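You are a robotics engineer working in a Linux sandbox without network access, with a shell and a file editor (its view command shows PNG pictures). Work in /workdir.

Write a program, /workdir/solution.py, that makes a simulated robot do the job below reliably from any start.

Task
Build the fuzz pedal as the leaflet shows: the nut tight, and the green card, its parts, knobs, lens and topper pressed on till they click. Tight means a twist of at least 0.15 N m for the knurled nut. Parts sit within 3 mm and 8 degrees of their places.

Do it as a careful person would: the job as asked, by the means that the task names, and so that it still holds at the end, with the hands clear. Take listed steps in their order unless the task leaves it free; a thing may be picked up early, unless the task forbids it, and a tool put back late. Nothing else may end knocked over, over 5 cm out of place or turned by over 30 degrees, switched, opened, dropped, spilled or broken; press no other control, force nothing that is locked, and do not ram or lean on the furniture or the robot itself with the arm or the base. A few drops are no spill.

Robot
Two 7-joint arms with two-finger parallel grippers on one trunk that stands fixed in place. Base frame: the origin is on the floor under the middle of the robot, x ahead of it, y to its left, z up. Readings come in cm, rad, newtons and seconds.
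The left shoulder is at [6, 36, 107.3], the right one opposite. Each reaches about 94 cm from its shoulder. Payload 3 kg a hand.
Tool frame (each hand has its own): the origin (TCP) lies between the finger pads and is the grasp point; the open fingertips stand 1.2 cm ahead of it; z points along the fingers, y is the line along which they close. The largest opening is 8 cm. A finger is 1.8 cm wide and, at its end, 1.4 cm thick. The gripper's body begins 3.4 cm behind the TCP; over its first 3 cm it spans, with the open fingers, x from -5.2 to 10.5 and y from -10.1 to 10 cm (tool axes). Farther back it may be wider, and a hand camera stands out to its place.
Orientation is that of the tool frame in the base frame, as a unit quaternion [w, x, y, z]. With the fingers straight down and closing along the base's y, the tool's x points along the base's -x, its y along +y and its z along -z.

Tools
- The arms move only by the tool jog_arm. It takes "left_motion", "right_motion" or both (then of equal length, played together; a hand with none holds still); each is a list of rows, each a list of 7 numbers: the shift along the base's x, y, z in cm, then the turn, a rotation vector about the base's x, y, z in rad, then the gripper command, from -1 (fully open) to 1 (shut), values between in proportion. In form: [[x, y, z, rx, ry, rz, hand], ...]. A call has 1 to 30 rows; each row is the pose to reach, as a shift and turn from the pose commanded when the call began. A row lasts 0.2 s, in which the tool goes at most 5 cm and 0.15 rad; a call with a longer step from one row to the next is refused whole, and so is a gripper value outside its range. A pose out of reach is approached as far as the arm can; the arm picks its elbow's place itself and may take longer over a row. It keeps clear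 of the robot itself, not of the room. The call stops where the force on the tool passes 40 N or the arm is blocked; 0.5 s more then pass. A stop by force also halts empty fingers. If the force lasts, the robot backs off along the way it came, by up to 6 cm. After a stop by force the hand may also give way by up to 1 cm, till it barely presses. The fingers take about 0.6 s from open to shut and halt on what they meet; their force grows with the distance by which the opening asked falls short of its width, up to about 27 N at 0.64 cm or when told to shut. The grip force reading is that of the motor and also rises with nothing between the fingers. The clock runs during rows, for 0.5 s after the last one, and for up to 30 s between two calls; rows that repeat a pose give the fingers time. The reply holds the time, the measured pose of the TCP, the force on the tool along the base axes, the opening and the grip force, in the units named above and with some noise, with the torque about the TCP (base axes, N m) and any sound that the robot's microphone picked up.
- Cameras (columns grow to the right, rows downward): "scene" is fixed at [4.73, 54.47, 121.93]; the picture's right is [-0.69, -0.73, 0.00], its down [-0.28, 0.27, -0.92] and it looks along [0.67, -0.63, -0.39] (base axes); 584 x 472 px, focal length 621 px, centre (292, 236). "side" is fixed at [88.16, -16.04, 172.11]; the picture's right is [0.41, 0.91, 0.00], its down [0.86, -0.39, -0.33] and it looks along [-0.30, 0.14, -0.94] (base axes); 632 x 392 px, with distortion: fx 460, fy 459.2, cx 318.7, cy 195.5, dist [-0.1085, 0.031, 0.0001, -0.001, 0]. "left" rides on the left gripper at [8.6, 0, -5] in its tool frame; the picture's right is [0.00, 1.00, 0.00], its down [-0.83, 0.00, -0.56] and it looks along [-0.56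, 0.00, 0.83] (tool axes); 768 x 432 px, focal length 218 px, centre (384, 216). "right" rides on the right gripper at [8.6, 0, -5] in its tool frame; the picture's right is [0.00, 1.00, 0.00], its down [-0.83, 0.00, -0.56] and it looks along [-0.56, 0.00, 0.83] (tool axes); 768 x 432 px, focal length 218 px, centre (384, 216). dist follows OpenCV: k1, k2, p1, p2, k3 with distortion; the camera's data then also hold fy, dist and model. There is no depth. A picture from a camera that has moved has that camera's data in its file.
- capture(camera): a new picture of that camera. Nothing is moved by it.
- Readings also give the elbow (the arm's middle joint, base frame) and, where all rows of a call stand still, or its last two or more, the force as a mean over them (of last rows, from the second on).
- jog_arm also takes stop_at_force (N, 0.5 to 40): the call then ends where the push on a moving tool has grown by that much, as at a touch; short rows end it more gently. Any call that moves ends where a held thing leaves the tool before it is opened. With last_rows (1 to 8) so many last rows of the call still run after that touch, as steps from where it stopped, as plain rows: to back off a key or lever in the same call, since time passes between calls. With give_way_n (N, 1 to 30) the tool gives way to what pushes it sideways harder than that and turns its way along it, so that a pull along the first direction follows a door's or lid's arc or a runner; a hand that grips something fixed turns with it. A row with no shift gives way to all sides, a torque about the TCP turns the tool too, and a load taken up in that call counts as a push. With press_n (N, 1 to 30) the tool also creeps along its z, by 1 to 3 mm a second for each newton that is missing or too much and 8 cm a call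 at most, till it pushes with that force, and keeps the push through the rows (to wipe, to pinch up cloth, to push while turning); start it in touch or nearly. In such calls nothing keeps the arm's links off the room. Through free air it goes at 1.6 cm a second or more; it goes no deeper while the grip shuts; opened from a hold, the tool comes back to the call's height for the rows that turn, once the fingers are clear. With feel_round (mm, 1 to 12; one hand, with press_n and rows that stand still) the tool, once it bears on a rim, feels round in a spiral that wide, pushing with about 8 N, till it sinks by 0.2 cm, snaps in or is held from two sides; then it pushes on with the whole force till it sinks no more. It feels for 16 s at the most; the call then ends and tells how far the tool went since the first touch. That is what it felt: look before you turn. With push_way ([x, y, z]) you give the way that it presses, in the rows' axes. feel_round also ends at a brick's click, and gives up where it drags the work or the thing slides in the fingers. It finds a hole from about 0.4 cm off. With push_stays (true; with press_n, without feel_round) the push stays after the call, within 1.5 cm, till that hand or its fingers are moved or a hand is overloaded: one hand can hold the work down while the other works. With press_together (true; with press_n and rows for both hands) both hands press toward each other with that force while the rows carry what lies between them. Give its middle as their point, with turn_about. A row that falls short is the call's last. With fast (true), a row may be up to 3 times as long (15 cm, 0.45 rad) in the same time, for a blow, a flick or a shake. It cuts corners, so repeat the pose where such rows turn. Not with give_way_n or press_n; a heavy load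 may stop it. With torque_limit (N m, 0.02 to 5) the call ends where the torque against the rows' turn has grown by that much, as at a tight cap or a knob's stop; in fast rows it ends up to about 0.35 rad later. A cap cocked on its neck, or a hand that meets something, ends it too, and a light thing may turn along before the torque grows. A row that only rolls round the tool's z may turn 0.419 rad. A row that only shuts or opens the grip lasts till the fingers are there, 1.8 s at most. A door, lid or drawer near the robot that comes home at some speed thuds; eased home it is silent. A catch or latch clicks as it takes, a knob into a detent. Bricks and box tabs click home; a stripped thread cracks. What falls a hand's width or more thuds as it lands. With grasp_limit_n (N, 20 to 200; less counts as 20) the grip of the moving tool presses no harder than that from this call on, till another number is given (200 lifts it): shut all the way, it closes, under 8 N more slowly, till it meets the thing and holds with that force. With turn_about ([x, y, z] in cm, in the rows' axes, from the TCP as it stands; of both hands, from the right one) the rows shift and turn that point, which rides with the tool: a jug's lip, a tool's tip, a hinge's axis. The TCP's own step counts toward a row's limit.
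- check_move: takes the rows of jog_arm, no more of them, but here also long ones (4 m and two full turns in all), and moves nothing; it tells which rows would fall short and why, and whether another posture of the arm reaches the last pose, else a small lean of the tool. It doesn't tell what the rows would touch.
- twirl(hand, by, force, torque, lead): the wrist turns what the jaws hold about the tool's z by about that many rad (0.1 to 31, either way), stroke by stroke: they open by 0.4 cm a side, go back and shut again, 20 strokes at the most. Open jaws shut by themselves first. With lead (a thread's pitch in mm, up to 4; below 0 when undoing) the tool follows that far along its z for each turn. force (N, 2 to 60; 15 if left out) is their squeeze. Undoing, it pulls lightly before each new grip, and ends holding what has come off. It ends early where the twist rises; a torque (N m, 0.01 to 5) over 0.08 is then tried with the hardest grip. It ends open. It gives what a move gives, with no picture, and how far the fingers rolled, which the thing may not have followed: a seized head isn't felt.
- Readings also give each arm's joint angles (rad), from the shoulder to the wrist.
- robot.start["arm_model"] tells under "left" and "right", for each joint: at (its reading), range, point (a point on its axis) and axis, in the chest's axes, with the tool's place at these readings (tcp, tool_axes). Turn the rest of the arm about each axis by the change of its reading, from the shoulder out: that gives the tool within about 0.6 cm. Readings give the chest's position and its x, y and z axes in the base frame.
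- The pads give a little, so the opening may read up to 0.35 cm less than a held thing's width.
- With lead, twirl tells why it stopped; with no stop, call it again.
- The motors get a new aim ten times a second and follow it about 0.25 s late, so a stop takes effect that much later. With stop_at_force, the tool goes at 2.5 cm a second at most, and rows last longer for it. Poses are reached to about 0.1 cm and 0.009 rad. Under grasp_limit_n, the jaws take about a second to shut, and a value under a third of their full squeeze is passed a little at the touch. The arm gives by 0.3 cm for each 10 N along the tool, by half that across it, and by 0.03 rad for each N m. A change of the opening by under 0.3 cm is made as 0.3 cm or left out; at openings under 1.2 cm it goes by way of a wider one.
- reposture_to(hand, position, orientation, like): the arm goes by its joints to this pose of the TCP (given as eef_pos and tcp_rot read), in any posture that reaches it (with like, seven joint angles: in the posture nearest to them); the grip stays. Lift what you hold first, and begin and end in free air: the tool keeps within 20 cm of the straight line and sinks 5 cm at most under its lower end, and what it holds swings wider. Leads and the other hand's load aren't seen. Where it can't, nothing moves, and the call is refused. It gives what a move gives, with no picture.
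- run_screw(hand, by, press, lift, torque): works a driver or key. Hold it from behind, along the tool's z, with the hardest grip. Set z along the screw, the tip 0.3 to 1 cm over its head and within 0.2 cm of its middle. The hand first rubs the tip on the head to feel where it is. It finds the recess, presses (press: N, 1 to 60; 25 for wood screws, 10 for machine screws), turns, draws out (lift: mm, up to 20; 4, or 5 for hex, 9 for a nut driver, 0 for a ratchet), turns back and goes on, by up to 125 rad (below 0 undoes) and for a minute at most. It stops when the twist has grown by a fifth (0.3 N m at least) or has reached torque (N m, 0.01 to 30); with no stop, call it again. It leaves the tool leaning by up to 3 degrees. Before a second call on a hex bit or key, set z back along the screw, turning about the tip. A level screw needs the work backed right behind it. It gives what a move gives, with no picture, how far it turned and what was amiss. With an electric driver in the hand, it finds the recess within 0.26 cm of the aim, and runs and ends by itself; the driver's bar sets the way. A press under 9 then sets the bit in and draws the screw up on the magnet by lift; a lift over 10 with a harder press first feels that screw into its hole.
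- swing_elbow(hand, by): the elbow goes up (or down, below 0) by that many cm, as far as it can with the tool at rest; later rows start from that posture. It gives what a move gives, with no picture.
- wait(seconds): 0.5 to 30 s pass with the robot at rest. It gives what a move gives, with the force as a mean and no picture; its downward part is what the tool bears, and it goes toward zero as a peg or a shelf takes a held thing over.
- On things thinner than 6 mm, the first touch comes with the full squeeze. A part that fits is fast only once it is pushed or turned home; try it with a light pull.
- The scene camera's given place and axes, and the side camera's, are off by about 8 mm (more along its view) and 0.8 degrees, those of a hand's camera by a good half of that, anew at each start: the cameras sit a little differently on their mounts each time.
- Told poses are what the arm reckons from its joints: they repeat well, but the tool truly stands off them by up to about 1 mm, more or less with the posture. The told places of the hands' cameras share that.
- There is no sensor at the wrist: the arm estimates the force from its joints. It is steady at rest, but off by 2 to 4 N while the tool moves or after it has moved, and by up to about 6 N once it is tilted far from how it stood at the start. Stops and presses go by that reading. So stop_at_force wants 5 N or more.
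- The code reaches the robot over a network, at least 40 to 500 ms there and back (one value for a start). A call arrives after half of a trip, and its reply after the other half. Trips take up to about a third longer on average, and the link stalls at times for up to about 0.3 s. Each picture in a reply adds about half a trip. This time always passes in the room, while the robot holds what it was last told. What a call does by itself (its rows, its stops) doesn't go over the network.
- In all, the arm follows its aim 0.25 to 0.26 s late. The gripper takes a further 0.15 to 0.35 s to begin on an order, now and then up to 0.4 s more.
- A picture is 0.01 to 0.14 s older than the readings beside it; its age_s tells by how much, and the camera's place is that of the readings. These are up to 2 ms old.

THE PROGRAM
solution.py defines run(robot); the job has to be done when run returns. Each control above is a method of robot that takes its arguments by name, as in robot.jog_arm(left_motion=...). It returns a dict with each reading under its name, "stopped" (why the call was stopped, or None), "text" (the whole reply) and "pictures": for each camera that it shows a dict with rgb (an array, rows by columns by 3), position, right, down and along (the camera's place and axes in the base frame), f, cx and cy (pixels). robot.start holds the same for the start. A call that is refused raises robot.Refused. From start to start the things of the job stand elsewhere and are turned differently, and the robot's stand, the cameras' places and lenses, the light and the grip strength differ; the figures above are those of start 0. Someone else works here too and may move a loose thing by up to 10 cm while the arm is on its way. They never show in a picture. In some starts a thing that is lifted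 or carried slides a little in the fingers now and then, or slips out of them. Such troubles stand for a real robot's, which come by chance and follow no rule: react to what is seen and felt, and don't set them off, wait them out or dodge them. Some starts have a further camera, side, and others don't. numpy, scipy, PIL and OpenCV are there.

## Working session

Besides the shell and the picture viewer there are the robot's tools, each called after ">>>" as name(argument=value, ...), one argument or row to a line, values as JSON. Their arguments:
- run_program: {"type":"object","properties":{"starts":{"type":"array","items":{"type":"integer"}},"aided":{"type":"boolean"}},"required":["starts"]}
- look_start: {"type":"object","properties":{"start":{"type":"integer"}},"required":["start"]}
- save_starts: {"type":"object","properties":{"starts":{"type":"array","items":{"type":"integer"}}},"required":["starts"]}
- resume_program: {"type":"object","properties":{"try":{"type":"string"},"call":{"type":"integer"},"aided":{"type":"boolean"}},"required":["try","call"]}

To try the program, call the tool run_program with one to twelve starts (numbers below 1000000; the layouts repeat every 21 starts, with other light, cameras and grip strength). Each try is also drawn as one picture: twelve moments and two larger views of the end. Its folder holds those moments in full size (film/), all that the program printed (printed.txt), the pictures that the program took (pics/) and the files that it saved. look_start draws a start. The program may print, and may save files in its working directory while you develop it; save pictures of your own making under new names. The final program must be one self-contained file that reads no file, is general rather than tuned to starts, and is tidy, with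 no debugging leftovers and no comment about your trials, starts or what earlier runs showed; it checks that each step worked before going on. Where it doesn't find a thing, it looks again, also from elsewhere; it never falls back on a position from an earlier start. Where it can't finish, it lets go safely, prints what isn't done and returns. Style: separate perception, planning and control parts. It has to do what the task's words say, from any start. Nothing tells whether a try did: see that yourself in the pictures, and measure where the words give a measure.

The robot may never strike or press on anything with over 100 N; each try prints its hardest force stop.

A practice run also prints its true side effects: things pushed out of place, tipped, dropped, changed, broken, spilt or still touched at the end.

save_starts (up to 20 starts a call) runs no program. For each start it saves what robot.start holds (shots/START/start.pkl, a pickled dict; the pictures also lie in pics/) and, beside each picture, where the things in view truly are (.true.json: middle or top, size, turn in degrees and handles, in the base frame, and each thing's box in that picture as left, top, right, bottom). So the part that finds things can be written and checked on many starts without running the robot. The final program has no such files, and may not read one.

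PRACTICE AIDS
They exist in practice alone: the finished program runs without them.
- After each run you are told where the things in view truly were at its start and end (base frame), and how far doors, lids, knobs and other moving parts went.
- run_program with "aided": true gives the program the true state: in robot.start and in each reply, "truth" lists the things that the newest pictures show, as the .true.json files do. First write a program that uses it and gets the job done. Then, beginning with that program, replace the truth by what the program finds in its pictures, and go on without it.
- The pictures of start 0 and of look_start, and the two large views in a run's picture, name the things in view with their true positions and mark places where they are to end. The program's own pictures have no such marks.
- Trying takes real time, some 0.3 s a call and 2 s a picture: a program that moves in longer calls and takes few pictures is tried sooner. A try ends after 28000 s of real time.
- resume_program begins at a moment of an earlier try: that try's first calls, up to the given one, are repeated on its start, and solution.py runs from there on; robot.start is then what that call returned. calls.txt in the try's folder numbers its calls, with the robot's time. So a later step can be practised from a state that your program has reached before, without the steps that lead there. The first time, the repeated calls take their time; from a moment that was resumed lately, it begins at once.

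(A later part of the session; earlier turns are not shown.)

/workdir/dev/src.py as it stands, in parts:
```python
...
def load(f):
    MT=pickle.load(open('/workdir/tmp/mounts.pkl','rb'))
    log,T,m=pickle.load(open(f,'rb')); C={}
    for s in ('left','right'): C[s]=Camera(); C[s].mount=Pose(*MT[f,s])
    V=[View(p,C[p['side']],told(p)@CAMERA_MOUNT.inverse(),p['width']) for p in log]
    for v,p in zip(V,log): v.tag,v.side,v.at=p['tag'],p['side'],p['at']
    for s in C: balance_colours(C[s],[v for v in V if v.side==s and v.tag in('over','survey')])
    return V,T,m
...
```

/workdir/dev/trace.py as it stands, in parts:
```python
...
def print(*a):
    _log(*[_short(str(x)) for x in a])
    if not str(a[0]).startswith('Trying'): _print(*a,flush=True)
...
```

>>> run_program(
  starts=[150,151,152,153,154,155,168,180],
)

```text
start 150: the program ran to its end; ended at 2011 s after 747 calls; force stops 0; side effects: none; picture: runs/043_start150/film.png
truly, at the start (base frame, cm): pedal battery middle [72.5, 18.0, 75.9], turned -12.0 degrees; board spacer middle [56.4, 28.2, 75.9], turned -35.0 degrees; board spacer middle [65.5, 27.9, 75.9], turned -61.0 degrees; board spacer middle [50.4, 25.0, 76.9], turned -99.0 degrees; board spacer middle [52.6, 31.6, 75.9], turned -110.0 degrees; pedal cover middle [59.2, 3.8, 77.8], turned -90.0 degrees; switch washer middle [65.0, -28.5, 77.0], turned -90.0 degrees; pedal circuit card middle [59.2, 12.2, 78.8], turned -90.0 degrees; chip middle [65.4, -15.5, 77.0], turned -90.0 degrees; film capacitor middle [50.1, -36.7, 76.4], turned -128.0 degrees; film capacitor middle [56.7, -38.9, 76.4], turned 38.0 degrees; knurled nut middle [59.2, -28.5, 76.4], turned -90.0 degrees; pedal knob middle [64.1, -34.7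, 76.7], turned -142.0 degrees; pedal knob middle [58.4, -34.7, 76.7], turned 85.0 degrees; pedal knob middle [51.4, -31.1, 76.7], turned 24.0 degrees; lamp lens middle [68.0, -36.8, 76.5], turned -167.0 degrees
truly, at the end (base frame, cm): pedal battery middle [59.3, -7.0, 77.2], turned -90.0 degrees; pedal cover middle [59.2, -7.0, 78.2], turned -90.0 degrees; switch washer middle [55.0, -7.0, 80.1], turned -90.0 degrees; pedal circuit card middle [59.3, -7.0, 80.1], turned -90.0 degrees; chip middle [58.3, -5.5, 78.8], turned -90.0 degrees; film capacitor middle [59.6, -8.7, 79.0], turned -91.0 degrees; film capacitor middle [57.2, -8.7, 79.0], turned 90.0 degrees; knurled nut middle [55.1, -7.0, 80.7], turned -107.0 degrees; pedal knob middle [61.3, -7.0, 80.9], turned -90.0 degrees; pedal knob middle [63.9, -5.6, 80.9], turned -92.0 degrees; pedal knob middle [63.9, -8.4, 80.9], turned -90.0 degrees; lamp lens middle [58.3, -7.0, 80.6], turned -168.0 degrees; switch topper middle [55.1, -7.0, 82.0], turned 97.0 degrees
The pedal is built.

start 151: the program ran to its end; ended at 1769 s after 794 calls; force stops 0; side effects: none; picture: runs/043_start151/film.png
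truly, at the start (base frame, cm): pedal battery middle [67.4, 17.2, 75.9], turned -104.0 degrees; board spacer middle [44.1, 13.2, 76.9], turned 135.0 degrees; board spacer middle [45.4, 25.5, 75.9], turned -29.0 degrees; board spacer middle [45.5, 4.1, 76.9], turned 65.0 degrees; board spacer middle [58.4, 11.9, 76.9], turned -145.0 degrees; pedal cover middle [54.2, -1.2, 77.8], turned -90.0 degrees; switch washer middle [60.0, -33.5, 77.0], turned -90.0 degrees; pedal circuit card middle [54.2, 7.2, 78.8], turned -90.0 degrees; chip middle [64.5, -11.9, 76.4], turned 41.0 degrees; film capacitor middle [44.8, -12.0, 76.4], turned 105.0 degrees; film capacitor middle [42.7, -31.5, 75.4], turned 19.0 degrees; knurled nut middle [44.1, -42.8, 76.4], turned 0.0 degrees; pedal knob middle [60.1, -39.4, 76.7], turned 173.0 degrees; pedal knob middle [41.6, -21.6, 75.9], turned 99.0 degrees; pedal knob middle [53.7, -39.0, 76.7], turned -159.0 degrees; lamp lens middle [50.0, -42.8, 76.5], turned -170.0 degrees
truly, at the end (base frame, cm): pedal battery middle [54.3, -12.0, 77.2], turned -90.0 degrees; board spacer middle [48.7, -14.0, 77.2], turned 108.0 degrees; board spacer middle [48.6, -10.0, 77.2], turned -27.0 degrees; board spacer middle [59.9, -14.0, 77.2], turned 12.0 degrees; board spacer middle [59.9, -10.0, 77.2], turned 126.0 degrees; pedal cover middle [54.3, -12.0, 78.2], turned -90.0 degrees; switch washer middle [50.1, -12.1, 80.1], turned -90.0 degrees; pedal circuit card middle [54.3, -12.0, 80.1], turned -90.0 degrees; chip middle [53.3, -10.5, 78.8], turned -90.0 degrees; film capacitor middle [54.6, -13.7, 79.0], turned 89.0 degrees; film capacitor middle [52.2, -13.7, 79.0], turned 90.0 degrees; knurled nut middle [50.1, -12.0, 80.7], turned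 -14.0 degrees; pedal knob middle [56.3, -12.0, 80.9], turned -91.0 degrees; pedal knob middle [58.9, -13.4, 80.9], turned -90.0 degrees; pedal knob middle [58.9, -10.6, 80.9], turned -90.0 degrees; lamp lens middle [53.3, -12.0, 80.6], turned -169.0 degrees
Trying again: stopped in row 15 (right hand): the held thing left the tool; the commanded pose is now the measured one.
Trying again: stopped in row 22 (left hand): the arm was blocked; the commanded pose is now the measured one.
The pedal is built.

start 152: the program ran to its end; ended at 1826 s after 818 calls; force stops 0; side effects: none; picture: runs/043_start152/film.png
truly, at the start (base frame, cm): pedal battery middle [59.8, 31.5, 76.9], turned 132.0 degrees; board spacer middle [81.7, 20.4, 75.9], turned 123.0 degrees; board spacer middle [59.2, 38.7, 75.9], turned 8.0 degrees; board spacer middle [78.0, 17.8, 76.9], turned 7.0 degrees; board spacer middle [79.7, 38.9, 75.9], turned 42.0 degrees; pedal cover middle [69.2, 13.8, 77.8], turned -90.0 degrees; switch washer middle [75.0, -18.5, 77.0], turned -90.0 degrees; pedal circuit card middle [69.2, 22.2, 78.8], turned -90.0 degrees; chip middle [75.4, -5.5, 77.0], turned -90.0 degrees; film capacitor middle [71.2, -27.9, 76.4], turned 79.0 degrees; film capacitor middle [56.4, -9.1, 75.4], turned -52.0 degrees; knurled nut middle [57.7, -21.0, 75.9], turned -65.0 degrees; pedal knob middle [75.4, -25.2, 76.7], turned 120.0 degrees; pedal knob middle [67.8, -24.1, 76.7], turned 57.0 degrees; pedal knob middle [76.4, -29.1, 76.7], turned 118.0 degrees; lamp lens middle [60.5, -26.9, 76.5], turned 48.0 degrees
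truly, at the end (base frame, cm): pedal battery middle [69.3, 3.0, 77.2], turned -90.0 degrees; pedal cover middle [69.3, 2.9, 78.2], turned -90.0 degrees; switch washer middle [65.1, 2.9, 80.1], turned -91.0 degrees; pedal circuit card middle [69.3, 3.0, 80.1], turned -90.0 degrees; film capacitor middle [69.6, 1.3, 79.0], turned 89.0 degrees; film capacitor middle [67.2, 1.3, 79.0], turned -90.0 degrees; knurled nut middle [65.1, 3.0, 80.7], turned -78.0 degrees; pedal knob middle [73.9, 4.4, 80.9], turned -90.0 degrees; pedal knob middle [73.9, 1.6, 80.9], turned -90.0 degrees; pedal knob middle [71.3, 3.0, 80.9], turned -92.0 degrees; lamp lens middle [68.3, 3.0, 80.6], turned 50.0 degrees; switch topper middle [65.1, 3.0, 82.0], turned 179.0 degrees
The pedal is built.

start 153: the program ran to its end; ended at 1709 s after 792 calls; force stops 0; side effects: none; picture: runs/043_start153/film.png
truly, at the start (base frame, cm): pedal battery middle [53.0, 34.6, 76.9], turned -85.0 degrees; board spacer middle [65.8, 21.3, 75.9], turned -32.0 degrees; board spacer middle [55.3, 39.4, 75.9], turned 24.0 degrees; board spacer middle [66.0, 28.2, 75.9], turned -68.0 degrees; board spacer middle [63.9, 36.9, 75.9], turned 79.0 degrees; pedal cover middle [50.3, 10.8, 77.8], turned -93.0 degrees; switch washer middle [60.0, -18.5, 77.0], turned -90.0 degrees; pedal circuit card middle [54.2, 22.2, 78.8], turned -90.0 degrees; chip middle [64.2, 3.2, 76.4], turned 58.0 degrees; film capacitor middle [65.8, -17.9, 75.6], turned 0.0 degrees; film capacitor middle [48.4, -5.5, 76.6], turned -90.0 degrees; knurled nut middle [42.9, -23.7, 76.0], turned -176.0 degrees; pedal knob middle [58.9, -25.6, 76.7], turned -83.0 degrees; pedal knob middle [42.7, -16.8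, 75.9], turned -109.0 degrees; pedal knob middle [50.1, -28.3, 76.7], turned -43.0 degrees; lamp lens middle [63.8, -21.8, 76.5], turned 75.0 degrees
truly, at the end (base frame, cm): board spacer middle [48.6, 1.0, 77.2], turned 79.0 degrees; pedal cover middle [54.3, 3.0, 78.2], turned -90.0 degrees; switch washer middle [50.0, 3.0, 80.1], turned -13.0 degrees; pedal circuit card middle [54.2, 3.0, 80.1], turned -90.0 degrees; chip middle [53.2, 4.5, 78.8], turned -90.0 degrees; film capacitor middle [54.5, 1.3, 79.0], turned -89.0 degrees; film capacitor middle [52.1, 1.3, 79.0], turned 90.0 degrees; knurled nut middle [50.0, 3.0, 80.7], turned 122.0 degrees; pedal knob middle [58.8, 4.4, 80.9], turned -89.0 degrees; pedal knob middle [58.8, 1.6, 80.9], turned -91.0 degrees; pedal knob middle [56.2, 3.0, 80.9], turned -89.0 degrees; lamp lens middle [53.2, 3.0, 80.6], turned 75.0 degrees; switch topper middle [50.0, 3.0, 82.0], turned 42.0 degrees; wad of receipts middle [58.0, -77.0, 75.4], turned -76.0 degrees; tax form middle [48.5, -82.0, 75.6], its own corners [[32.1, -76.0, 73.5], [38.6, -96.6, 75.1], [65.1, -88.0, 75.8], [58.4, -67.4, 75.8]], 100% lying open; letter middle [76.8, -45.0, 75.2], turned -178.0 degrees
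Trying again: the chip is no longer there.
Trying again: stopped in row 7 (right hand): the held thing left the tool; the commanded pose is now the measured one.
The pedal is built.

start 154: the program ran to its end; ended at 7578 s after 4469 calls; force stops 3, the hardest at 40 N; side effects: none; picture: runs/043_start154/film.png
truly, at the start (base frame, cm): pedal battery middle [66.4, 22.1, 75.9], turned -163.0 degrees; board spacer middle [62.1, 3.9, 76.9], turned -86.0 degrees; board spacer middle [59.2, 24.1, 75.9], turned -155.0 degrees; board spacer middle [56.4, 12.2, 76.9], turned 128.0 degrees; board spacer middle [44.5, 7.3, 76.9], turned -54.0 degrees; pedal cover middle [54.2, -1.2, 77.8], turned -90.0 degrees; switch washer middle [60.0, -33.5, 77.0], turned -90.0 degrees; pedal circuit card middle [54.2, 7.2, 78.8], turned -90.0 degrees; chip middle [55.2, -36.9, 76.4], turned -127.0 degrees; film capacitor middle [58.4, -43.9, 76.4], turned 119.0 degrees; film capacitor middle [42.5, -23.4, 75.4], turned -155.0 degrees; knurled nut middle [43.2, -39.4, 76.1], turned 1.0 degrees; pedal knob middle [49.0, -37.9, 76.7], turned 90.0 degrees; pedal knob middle [63.0, -38.7, 76.7], turned 119.0 degrees; pedal knob middle [42.6, -33.5, 75.7], turned -69.0 degrees; lamp lens middle [49.2, -44.9, 76.5], turned -10.0 degrees
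truly, at the end (base frame, cm): pedal battery middle [54.2, -12.0, 77.2], turned -90.0 degrees; board spacer middle [59.9, -13.9, 77.2], turned -84.0 degrees; board spacer middle [48.7, -10.0, 77.2], turned -154.0 degrees; board spacer middle [48.7, -13.9, 77.2], turned 142.0 degrees; board spacer middle [59.9, -10.0, 77.2], turned -53.0 degrees; pedal cover middle [54.2, -12.0, 78.2], turned -90.0 degrees; switch washer middle [50.1, -11.9, 80.1], turned -90.0 degrees; pedal circuit card middle [54.3, -12.0, 80.1], turned -90.0 degrees; chip middle [53.3, -10.5, 78.8], turned -90.0 degrees; film capacitor middle [54.6, -13.7, 79.0], turned 90.0 degrees; film capacitor middle [52.2, -13.7, 79.0], turned -90.0 degrees; knurled nut middle [48.0, -17.1, 77.3], turned 92.0 degrees; pedal knob middle [49.0, -37.9, 76.7], turned 90.0 degrees; pedal knob middle [63.0, -38.7, 76.7], turned 119.0 degrees; pedal knob middle [48.2, -24.0, 76.7], turned -69.0 degrees; lamp lens middle [49.2, -44.9, 76.5], turned -10.0 degrees
Trying again: stopped in row 10 (right hand): the force on the tool passed its limit at 40 N (the readings are from after the stop); the commanded pose is now the measured one.
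Trying again: stopped in row 10 (right hand): the force on the tool passed its limit at 40 N (the readings are from after the stop); the commanded pose is now the measured one.
Trying again: stopped in row 13 (right hand): the force on the tool passed its limit at 40 N (the readings are from after the stop); the commanded pose is now the measured one.
Trying again: the fingers met something beside the nut.
Trying again: there is no room to take the nut.
Trying again: there is no room to take the nut.
Trying again: there is no room to take the nut.
Trying again: there is no room to take the nut.
Trying again: stopped in row 19 (left hand): the arm was blocked; the commanded pose is now the measured one.
Trying again: the fingers met something beside the nut.
Trying again: the fingers met something beside the nut.
Trying again: there is no room to take the nut.
Trying again: there is no room to take the nut.
Trying again: the fingers missed the nut.
Trying again: there is no room to take the nut.
Trying again: there is no room to take the nut.
Trying again: the fingers missed the nut.
Trying again: there is no room to take the nut.
Trying again: there is no room to take the nut.
Trying again: there is no room to take the nut.
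Trying again: there is no room to take the nut.
Trying again: there is no room to take the nut.
Stopped: the nut would not go on. Not done: nut, knob, knob, knob, topper, lens.

start 155: the program ran to its end; ended at 1939 s after 942 calls; force stops 3, the hardest at 40 N; side effects: none; picture: runs/043_start155/film.png
truly, at the start (base frame, cm): pedal battery middle [70.6, 2.4, 76.6], turned 63.0 degrees; board spacer middle [55.1, 26.9, 75.9], turned -84.0 degrees; board spacer middle [49.8, 12.7, 76.9], turned -2.0 degrees; board spacer middle [59.0, 12.7, 76.9], turned -107.0 degrees; board spacer middle [72.8, 15.6, 75.9], turned 104.0 degrees; pedal cover middle [59.2, -1.2, 77.8], turned -90.0 degrees; switch washer middle [65.0, -33.5, 77.0], turned -90.0 degrees; pedal circuit card middle [59.2, 7.2, 78.8], turned -90.0 degrees; chip middle [54.1, -40.8, 76.4], turned -111.0 degrees; film capacitor middle [47.0, -20.5, 75.4], turned -11.0 degrees; film capacitor middle [46.4, -13.9, 75.4], turned -35.0 degrees; knurled nut middle [47.8, -31.4, 75.9], turned 130.0 degrees; pedal knob middle [55.8, -37.4, 76.7], turned -94.0 degrees; pedal knob middle [47.5, -26.2, 76.1], turned -138.0 degrees; pedal knob middle [53.4, -27.0, 76.7], turned -90.0 degrees; lamp lens middle [69.0, -36.3, 76.5], turned -72.0 degrees
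truly, at the end (base frame, cm): pedal battery middle [59.3, -12.1, 77.2], turned -90.0 degrees; board spacer middle [53.7, -10.0, 77.2], turned -83.0 degrees; board spacer middle [64.9, -10.0, 77.2], turned -18.0 degrees; board spacer middle [64.8, -14.0, 77.2], turned -106.0 degrees; pedal cover middle [59.2, -12.0, 78.2], turned -90.0 degrees; switch washer middle [55.0, -12.0, 80.1], turned -75.0 degrees; pedal circuit card middle [59.3, -12.0, 80.1], turned -90.0 degrees; film capacitor middle [59.6, -13.7, 79.0], turned 90.0 degrees; film capacitor middle [57.2, -13.7, 79.0], turned 90.0 degrees; knurled nut middle [55.1, -12.0, 80.7], turned 147.0 degrees; pedal knob middle [61.3, -12.0, 80.9], turned -90.0 degrees; pedal knob middle [63.9, -10.6, 80.9], turned -90.0 degrees; pedal knob middle [63.9, -13.4, 80.9], turned -91.0 degrees; lamp lens middle [58.3, -12.0, 80.6], turned -71.0 degrees; switch topper middle [55.1, -12.0, 82.0], turned -17.0 degrees; parcel middle [79.2, 57.0, 78.5], turned -90.0 degrees
Trying again: stopped in row 1 (right hand): the force on the tool passed its limit at 40 N (the readings are from after the stop); the commanded pose is now the measured one.
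Trying again: the knob did not sink on to its seat.
The pedal is built.

start 168: the program ran to its end; ended at 1871 s after 808 calls; force stops 0; side effects: none; picture: runs/043_start168/film.png
truly, at the start (base frame, cm): pedal battery middle [72.4, 21.3, 76.9], turned 8.0 degrees; board spacer middle [75.3, 13.0, 75.9], turned -28.0 degrees; board spacer middle [58.9, 27.6, 75.9], turned 53.0 degrees; board spacer middle [75.7, 26.8, 75.5], turned -73.0 degrees; board spacer middle [62.7, 29.9, 75.9], turned -2.0 degrees; pedal cover middle [63.2, 3.1, 77.8], turned 87.0 degrees; switch washer middle [70.0, -28.5, 77.0], turned -90.0 degrees; pedal circuit card middle [64.2, 12.2, 78.8], turned -90.0 degrees; chip middle [72.0, -31.8, 76.4], turned 117.0 degrees; film capacitor middle [67.8, -34.7, 76.4], turned 66.0 degrees; film capacitor middle [53.9, -24.8, 76.4], turned -163.0 degrees; knurled nut middle [56.3, -38.2, 76.4], turned 90.0 degrees; pedal knob middle [73.8, -36.5, 76.7], turned 92.0 degrees; pedal knob middle [64.2, -22.0, 76.7], turned -90.0 degrees; pedal knob middle [52.4, -31.8, 75.9], turned -92.0 degrees; lamp lens middle [61.4, -37.0, 76.5], turned -15.0 degrees
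truly, at the end (base frame, cm): pedal battery middle [64.2, -6.9, 77.2], turned -90.0 degrees; board spacer middle [69.8, -9.0, 77.2], turned 5.0 degrees; board spacer middle [69.8, -5.0, 77.2], turned 98.0 degrees; board spacer middle [58.7, -8.9, 77.2], turned -37.0 degrees; board spacer middle [58.6, -5.0, 77.2], turned -7.0 degrees; pedal cover middle [64.3, -6.9, 78.2], turned -90.0 degrees; switch washer middle [60.0, -7.0, 80.1], turned -90.0 degrees; pedal circuit card middle [64.2, -7.0, 80.1], turned -90.0 degrees; chip middle [63.2, -5.5, 78.8], turned -90.0 degrees; film capacitor middle [64.5, -8.7, 79.0], turned 90.0 degrees; film capacitor middle [62.1, -8.7, 79.0], turned 90.0 degrees; knurled nut middle [60.0, -7.0, 80.7], turned 74.0 degrees; pedal knob middle [66.2, -7.0, 80.9], turned -90.0 degrees; pedal knob middle [68.8, -8.4, 80.9], turned -90.0 degrees; pedal knob middle [68.8, -5.6, 80.9], turned -90.0 degrees; lamp lens middle [63.2, -7.0, 80.6], turned -15.0 degrees
Trying again: the red capacitor is no longer there.
Trying again: stopped in row 8 (right hand): the held thing left the tool; the commanded pose is now the measured one.
Trying again: stopped in row 21 (right hand): the held thing left the tool; the commanded pose is now the measured one.
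The pedal is built.

start 180: the program ran to its end; ended at 2528 s after 1009 calls; force stops 0; side effects: none; picture: runs/043_start180/film.png
truly, at the start (base frame, cm): pedal battery middle [59.9, 44.7, 75.9], turned 23.0 degrees; board spacer middle [59.3, 26.8, 76.9], turned 146.0 degrees; board spacer middle [68.5, 37.5, 76.9], turned -74.0 degrees; board spacer middle [72.0, 32.2, 76.9], turned 170.0 degrees; board spacer middle [82.2, 28.7, 75.9], turned 55.0 degrees; pedal cover middle [69.2, 18.8, 77.8], turned -90.0 degrees; switch washer middle [75.0, -13.5, 77.0], turned -90.0 degrees; pedal circuit card middle [69.2, 27.2, 78.8], turned -90.0 degrees; chip middle [59.0, -1.9, 76.4], turned -48.0 degrees; film capacitor middle [81.5, -5.8, 75.9], turned 18.0 degrees; film capacitor middle [59.4, -9.4, 76.4], turned -1.0 degrees; knurled nut middle [71.9, -19.6, 76.4], turned -149.0 degrees; pedal knob middle [62.8, -23.4, 76.7], turned -115.0 degrees; pedal knob middle [63.8, -19.4, 76.7], turned 80.0 degrees; pedal knob middle [63.4, -7.0, 76.7], turned -90.0 degrees; lamp lens middle [57.5, 6.3, 75.5], turned -83.0 degrees
truly, at the end (base frame, cm): pedal battery middle [69.2, 8.0, 77.2], turned -90.0 degrees; board spacer middle [74.9, 6.0, 77.2], turned 146.0 degrees; board spacer middle [63.7, 10.0, 77.2], turned -30.0 degrees; board spacer middle [74.8, 10.0, 77.2], turned -174.0 degrees; board spacer middle [63.6, 6.0, 77.2], turned 55.0 degrees; pedal cover middle [69.2, 8.0, 78.2], turned -90.0 degrees; switch washer middle [65.1, 7.9, 80.1], turned -90.0 degrees; pedal circuit card middle [69.3, 8.0, 80.1], turned -90.0 degrees; chip middle [68.3, 9.5, 78.8], turned -90.0 degrees; film capacitor middle [69.6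, 6.3, 79.0], turned 90.0 degrees; film capacitor middle [67.2, 6.3, 79.0], turned 90.0 degrees; knurled nut middle [65.1, 8.0, 80.7], turned -164.0 degrees; pedal knob middle [71.3, 8.0, 80.9], turned -90.0 degrees; pedal knob middle [73.9, 9.4, 80.9], turned -90.0 degrees; pedal knob middle [73.9, 6.6, 80.9], turned -91.0 degrees; lamp lens middle [68.3, 8.0, 80.6], turned -83.0 degrees
Trying again: the fingers met something beside the red capacitor.
Trying again: the fingers met something beside the red capacitor.
The pedal is built.
```

```bash
cd /workdir; ls runs/043_start154 | head; ls runs/043_start154/pics | wc -l; head -5 runs/043_start154/calls.txt; grep -n "40 N\|blocked\|left the tool" runs/043_start154/calls.txt | cut -c1-260 | head -20; echo; grep -n "40 N\|blocked\|left the tool" runs/043_start155/calls.txt | cut -c1-260
```

```text
calls.txt
film
film.png
pics
printed.txt
solution.py
2290
1 2.2 s jog_arm
2 4.3 s jog_arm
3 4.4 s capture
4 4.5 s capture
5 7.2 s jog_arm
```

View /workdir/runs/043_start154/film.png

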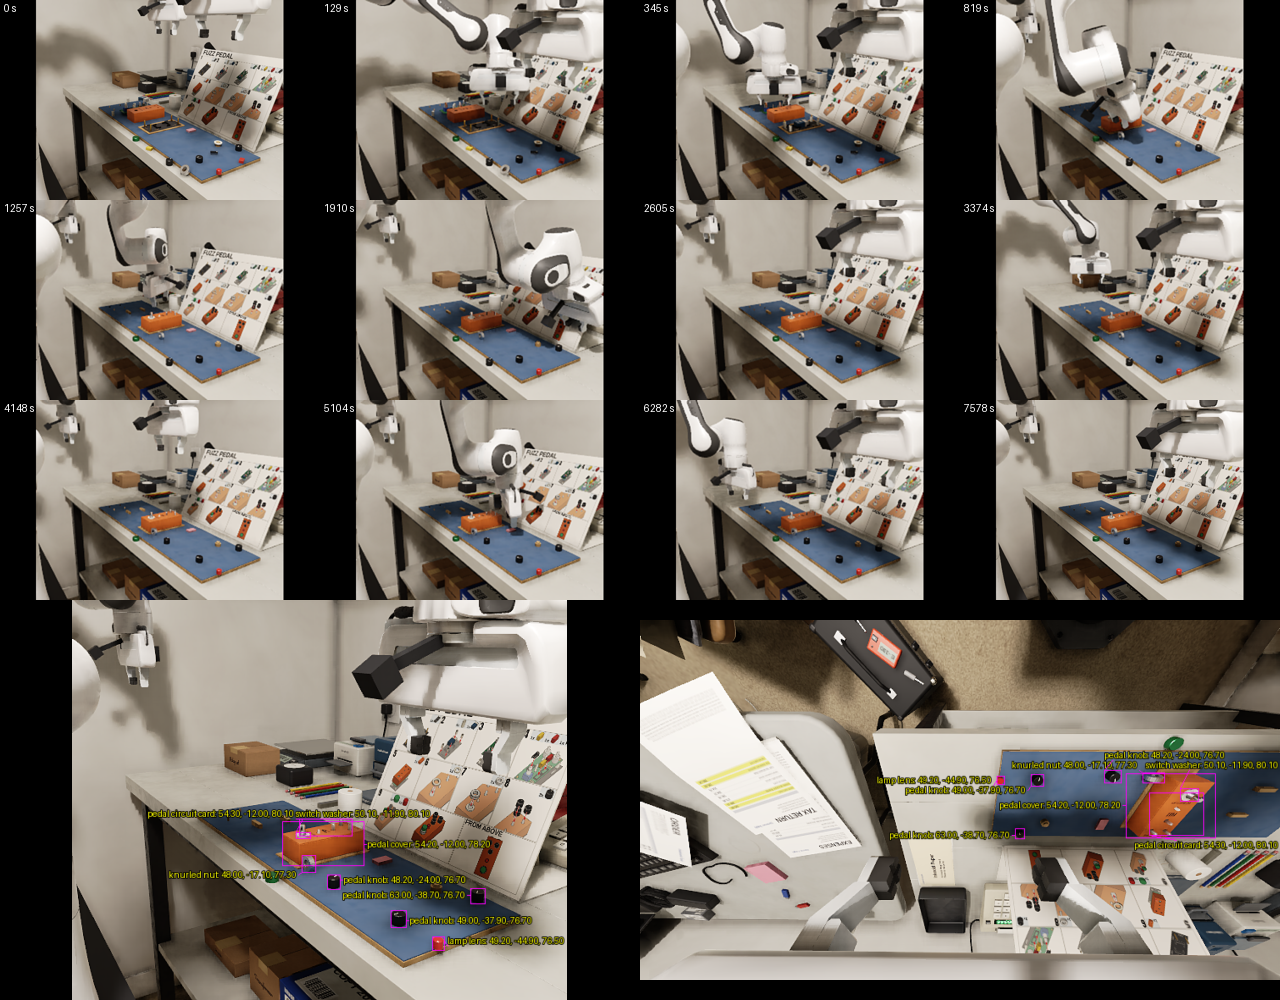

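```bash
cd /workdir && cat > dev/path.py <<'EOF'
import glob,json,sys,numpy as np
run='/workdir/runs/'+sys.argv[1]; a,b=map(int,sys.argv[2:4])
calls=[l.split() for l in open(run+'/calls.txt')]
caps=[c for c in calls if c[3]=='capture']
fs=sorted([f for f in glob.glob(run+'/pics/*.json') if f.endswith(('left.json','right.json')) and not f.split('/')[-1].startswith('000')],key=lambda f:int(f.split('/')[-1].split('_')[0]))
print(len(caps),len(fs))
for c,f in zip(caps,fs):
    if a<=int(c[0])<=b:
        p=json.load(open(f)); al=np.array(p['along']); pos=np.array(p['position']); hit=pos+al*(76-pos[2])/al[2]
        print(c[0],c[1],f.split('/')[-1][:-5],pos.round(1).tolist(),'->',hit[:2].round(1).tolist())
EOF
python3 dev/path.py 043_start154 560 800; awk '$4!="jog_arm" && $4!="capture" && $4!="check_move"' runs/043_start154/calls.txt | head -12; ls runs/043_start154/pics | head
```

```text
1141 1141
562 1009.6 613_right [66.9, -24.7, 87.5] -> [55.4, -17.9]
565 1014.8 616_right [38.1, -15.1, 88.9] -> [41.1, -11.7]
568 1017.5 620_right [46.2, -28.1, 89.0] -> [49.2, -24.7]
571 1020.2 623_right [46.1, -41.1, 89.0] -> [49.2, -37.7]
574 1022.7 626_right [55.2, -41.1, 89.0] -> [58.2, -37.6]
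577 1025.4 629_right [55.1, -28.1, 88.9] -> [58.1, -24.7]
580 1028.7 632_right [39.1, -15.1, 89.0] -> [42.1, -11.6]
584 1038.0 636_left [46.2, 25.9, 89.1] -> [49.0, 29.3]
587 1040.5 639_left [46.2, 14.0, 89.1] -> [49.1, 17.4]
590 1043.0 642_left [46.2, 2.0, 89.1] -> [49.1, 5.4]
593 1045.5 645_left [57.2, 2.0, 89.1] -> [60.1, 5.5]
596 1048.0 648_left [57.1, 14.0, 89.1] -> [60.0, 17.4]
599 1050.5 651_left [57.1, 26.0, 89.1] -> [60.0, 29.5]
603 1061.3 655_left [67.0, -4.6, 86.5] -> [61.9, -7.5]
607 1069.0 659_left [57.3, -5.6, 86.6] -> [69.5, -5.6]
610 1076.4 663_left [67.8, 10.6, 86.0] -> [79.4, 10.6]
614 1085.3 667_left [77.8, 10.7, 89.2] -> [70.5, 10.6]
618 1094.5 671_left [67.8, 10.7, 86.0] -> [79.3, 10.6]
621 1100.6 674_left [64.4, 14.6, 87.2] -> [77.3, 14.6]
625 1107.7 678_left [71.9, 19.0, 87.1] -> [65.4, 7.8]
629 1117.2 682_left [69.4, 9.6, 87.2] -> [69.5, 22.4]
633 1127.3 686_right [42.6, -46.2, 86.9] -> [48.7, -46.3]
636 1132.0 690_right [44.7, -41.2, 86.8] -> [44.6, -54.0]
642 1145.8 696_right [44.7, -54.2, 86.9] -> [44.6, -41.6]
646 1154.7 700_right [46.1, -15.1, 89.0] -> [49.1, -18.6]
649 1157.4 703_right [46.2, -28.1, 89.0] -> [49.2, -31.6]
652 1160.1 706_right [46.2, -41.1, 89.0] -> [49.1, -44.6]
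655 1162.6 709_right [55.2, -41.1, 89.0] -> [58.2, -44.6]
658 1165.3 712_right [55.1, -28.0, 89.0] -> [58.1, -31.5]
661 1168.1 715_right [55.2, -15.1, 89.0] -> [58.2, -18.6]
667 1181.5 721_left [46.0, 25.8, 89.0] -> [49.0, 22.4]
670 1184.0 724_left [46.0, 13.9, 89.0] -> [49.0, 10.4]
673 1186.6 727_left [46.1, 1.9, 89.0] -> [49.0, -1.6]
676 1189.1 730_left [55.1, 1.9, 89.0] -> [58.1, -1.6]
679 1191.6 734_left [57.0, 13.9, 89.1] -> [60.0, 10.4]
682 1194.1 737_left [57.0, 25.9, 89.0] -> [60.0, 22.4]
689 1211.3 744_right [69.8, -41.1, 89.6] -> [63.3, -37.4]
693 1219.6 748_right [60.2, -40.1, 91.2] -> [77.8, -40.1]
696 1221.6 751_right [60.2, -40.1, 91.3] -> [77.8, -40.1]
700 1232.9 755_right [70.2, -26.4, 90.6] -> [63.2, -22.5]
704 1241.1 759_right [60.5, -25.5, 92.3] -> [79.2, -25.3]
708 1249.6 763_right [70.2, -26.4, 90.5] -> [63.3, -22.5]
711 1256.8 767_right [67.6, -3.6, 85.9] -> [64.8, 1.2]
715 1264.3 771_right [58.6, -2.0, 87.0] -> [71.4, -1.9]
720 1275.5 776_left [70.8, 0.7, 87.8] -> [59.0, -6.2]
723 1282.7 779_left [45.1, -16.5, 86.9] -> [39.8, -19.6]
727 1290.5 783_left [38.4, -17.6, 86.9] -> [51.1, -17.5]
732 1303.9 788_right [58.8, -48.1, 86.6] -> [58.8, -42.2]
736 1310.8 792_right [56.3, -41.8, 86.7] -> [62.5, -52.4]
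742 1323.8 799_right [52.0, -50.1, 86.6] -> [62.5, -44.1]
746 1331.1 803_right [70.3, -26.5, 90.5] -> [63.3, -22.3]
750 1339.4 807_right [60.5, -25.4, 92.2] -> [79.4, -25.5]
754 1347.8 811_right [70.3, -26.5, 90.5] -> [63.3, -22.3]
766 1369.1 823_right [70.4, -26.9, 90.7] -> [63.2, -22.8]
770 1377.3 827_right [60.6, -25.8, 92.4] -> [79.6, -25.8]
774 1385.8 831_right [70.4, -26.8, 90.7] -> [63.2, -22.7]
785 1403.4 843_right [46.2, -15.1, 92.9] -> [50.5, -15.1]
788 1405.4 846_right [46.2, -28.1, 92.9] -> [50.5, -28.1]
791 1407.3 849_right [46.2, -41.0, 92.9] -> [50.6, -41.1]
794 1409.0 852_right [57.2, -41.0, 92.9] -> [61.5, -41.1]
797 1410.9 855_right [57.1, -28.0, 92.9] -> [61.5, -28.0]
800 1412.8 858_right [57.2, -15.0, 92.9] -> [61.5, -15.1]
183 340.1 s reposture_to
274 501.7 s reposture_to
313 581.0 s reposture_to
460 838.8 s reposture_to
510 899.5 s reposture_to
545 976.7 s reposture_to
558 1003.7 s reposture_to
639 1142.2 s reposture_to
664 1178.7 s reposture_to
685 1205.4 s reposture_to
739 1320.2 s reposture_to
762 1363.1 s reposture_to
000_left.json
000_left.png
000_right.json
000_right.png
000_scene.json
000_scene.png
000_side.json
000_side.png
003_left.json
003_left.png
```

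```bash
cd /workdir && python3 dev/path.py 043_start154 150 560 | awk '{print $1,$2,$3,$4,$5,$6,$8,$9}' | cut -c1-70
```

```text
1141 1141      
153 279.6 181_right [48.6, -18.0, 88.0] [48.5, -4.1]
157 287.5 185_left [64.6, 23.2, 86.4] [69.6, 20.2]
162 295.2 191_left [64.0, 30.4, 86.8] [65.9, 23.5]
167 311.4 197_left [45.3, -12.0, 85.8] [52.0, -12.0]
175 323.6 206_left [52.0, -12.0, 87.7] [58.6, -12.1]
179 330.1 210_left [58.4, -9.7, 87.7] [46.6, -16.4]
186 344.9 218_left [55.2, 9.0, 87.9] [51.9, 3.2]
191 351.7 223_left [45.6, 7.3, 86.4] [52.6, 7.2]
196 362.3 228_left [45.6, -11.9, 86.2] [52.5, -12.0]
204 373.0 237_left [52.2, -12.0, 88.8] [59.4, -12.0]
208 379.6 241_left [58.6, -9.5, 88.9] [45.7, -17.0]
217 401.7 251_right [56.4, -44.0, 86.9] [62.5, -43.9]
222 410.7 257_right [50.8, -48.0, 86.5] [57.0, -44.7]
233 432.3 269_right [51.0, -26.5, 86.9] [56.3, -23.5]
238 439.5 274_right [57.7, -34.9, 82.7] [52.4, -25.1]
249 462.4 286_right [52.7, -30.5, 87.1] [52.7, -24.4]
254 467.0 291_right [52.5, -37.3, 86.7] [52.7, -30.1]
259 477.7 297_right [54.5, -22.8, 86.8] [54.5, -15.4]
267 489.0 305_right [54.5, -15.8, 89.5] [54.5, -8.3]
271 495.0 309_right [50.2, -11.4, 89.6] [63.7, -19.1]
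282 515.4 321_right [40.8, -24.4, 85.8] [45.5, -21.7]
287 524.5 326_right [33.7, -22.6, 85.4] [40.1, -23.2]
298 545.6 338_right [46.2, -30.0, 86.9] [52.3, -30.0]
303 551.7 343_right [46.5, -30.8, 91.3] [43.9, -32.1]
316 584.2 357_right [47.1, -22.8, 87.1] [50.2, -17.4]
321 591.4 363_right [47.5, -29.8, 86.5] [48.1, -22.8]
332 612.3 374_right [47.1, -22.8, 87.1] [50.2, -17.5]
337 619.6 379_right [40.8, -16.1, 86.7] [46.8, -20.2]
342 630.5 385_right [43.2, -13.8, 86.8] [50.6, -13.8]
350 640.9 393_right [50.0, -13.8, 89.5] [57.6, -13.8]
353 646.0 396_right [54.6, -18.1, 89.6] [46.7, -4.6]
361 661.3 405_right [55.2, -38.9, 86.9] [55.2, -32.9]
366 667.0 410_right [50.3, -43.2, 86.4] [54.7, -37.5]
371 678.6 415_right [53.2, -18.4, 86.7] [53.1, -11.2]
379 689.6 423_right [53.3, -12.5, 89.4] [53.3, -5.1]
383 695.6 427_right [48.9, -8.0, 89.4] [62.4, -15.7]
392 713.5 437_right [54.2, -3.2, 88.4] [54.2, 3.7]
397 718.9 442_right [45.6, -1.2, 88.8] [54.2, -1.2]
402 730.7 447_right [45.7, -12.0, 87.7] [53.5, -12.0]
409 742.8 455_right [52.3, -12.0, 88.8] [59.4, -12.0]
412 747.8 458_right [56.7, -16.4, 88.8] [49.4, -3.7]
415 752.6 461_right [60.0, -35.5, 87.6] [60.0, -29.1]
419 757.9 465_right [52.5, -37.9, 86.7] [58.8, -34.2]
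424 768.3 470_right [42.6, -16.3, 89.5] [50.5, -11.7]
431 780.5 478_right [48.3, -13.0, 90.8] [50.4, -11.9]
434 785.6 481_right [54.3, -14.5, 90.9] [39.7, -6.1]
437 789.5 484_right [43.2, -41.4, 86.6] [43.2, -35.5]
442 798.1 489_right [39.0, -39.6, 90.0] [38.7, -39.5]
454 823.2 502_right [46.2, -21.1, 87.8] [52.8, -21.1]
457 828.7 505_right [50.7, -25.4, 87.9] [44.0, -13.7]
464 846.0 512_left [52.2, -14.1, 94.3] [41.4, -32.5]
467 851.7 515_left [46.1, 26.0, 93.0] [50.5, 25.9]
470 853.4 518_left [46.1, 14.0, 93.0] [50.5, 13.9]
473 855.1 521_left [46.1, 2.0, 93.0] [50.5, 1.9]
476 856.9 524_left [57.1, 2.0, 93.0] [61.5, 1.9]
479 858.6 527_left [57.1, 14.0, 93.0] [61.4, 13.9]
482 860.3 530_left [57.1, 26.0, 93.0] [61.4, 25.9]
486 868.7 535_right [46.1, -15.1, 93.0] [50.4, -15.0]
489 870.6 538_right [46.2, -28.1, 93.0] [50.5, -28.1]
492 872.5 541_right [46.2, -41.1, 93.0] [50.5, -41.1]
495 874.2 544_right [57.1, -41.0, 93.0] [61.5, -41.1]
498 876.2 547_right [57.1, -28.0, 93.1] [61.5, -28.1]
501 878.1 550_right [57.1, -15.0, 93.0] [61.5, -15.1]
504 884.0 553_right [40.4, -30.8, 85.9] [45.9, -30.7]
507 889.6 556_right [44.9, -35.0, 85.9] [39.2, -25.1]
513 904.4 562_left [46.5, -23.8, 86.0] [40.7, -33.8]
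516 910.1 565_left [43.4, -10.8, 86.0] [40.6, -15.6]
520 917.2 570_left [37.4, -12.5, 85.9] [48.8, -12.5]
524 927.4 574_right [46.4, -19.4, 86.0] [40.6, -9.5]
527 932.9 577_right [43.4, -20.2, 85.9] [40.6, -15.5]
531 940.6 581_right [38.1, -16.0, 85.9] [48.1, -21.7]
535 949.6 585_left [46.4, -11.5, 85.9] [40.7, -21.5]
539 960.5 589_right [40.7, -37.2, 85.9] [45.4, -34.4]
542 966.2 593_right [42.4, -31.2, 85.9] [42.5, -42.8]
548 981.2 599_right [46.4, -43.1, 86.0] [40.7, -33.1]
551 987.1 602_right [59.9, -22.6, 88.2] [60.0, -15.8]
555 994.2 606_right [55.7, -18.0, 87.5] [67.2, -24.8]
```

```bash
cd /workdir && cat > dev/pics.py <<'EOF'
import sys,cv2,numpy as np,glob
run='/workdir/runs/'+sys.argv[1]; ims=[]
for n in sys.argv[2:]:
    f=[f for f in glob.glob(f'{run}/pics/{int(n):03d}_*.png')][0]; a=cv2.imread(f)[::-1,::-1].copy()
    cv2.putText(a,f.split('/')[-1],(4,16),0,0.6,(0,255,255),2); ims.append(a)
while len(ims)%2: ims.append(ims[0]*0)
cv2.imwrite('/workdir/tmp/a.png',np.vstack([np.hstack(ims[i:i+2]) for i in range(0,len(ims),2)]))
EOF
python3 dev/pics.py 043_start154 484 489 502 505; sed -n 436,458p runs/043_start154/calls.txt | tr '\n' ';'
```

```text
436 789.4 s jog_arm;437 789.5 s capture;438 792.0 s check_move;439 792.1 s check_move;440 793.3 s jog_arm;441 798.1 s jog_arm;442 798.1 s capture;443 799.4 s jog_arm;444 804.0 s jog_arm;445 805.5 s jog_arm;446 810.6 s jog_arm;447 811.5 s jog_arm;448 814.5 s jog_arm;449 815.8 s jog_arm;450 817.2 s jog_arm;451 817.4 s check_move;452 818.5 s jog_arm;453 823.1 s jog_arm;454 823.2 s capture;455 823.9 s check_move;456 828.7 s jog_arm;457 828.7 s capture;458 831.5 s jog_arm;
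```

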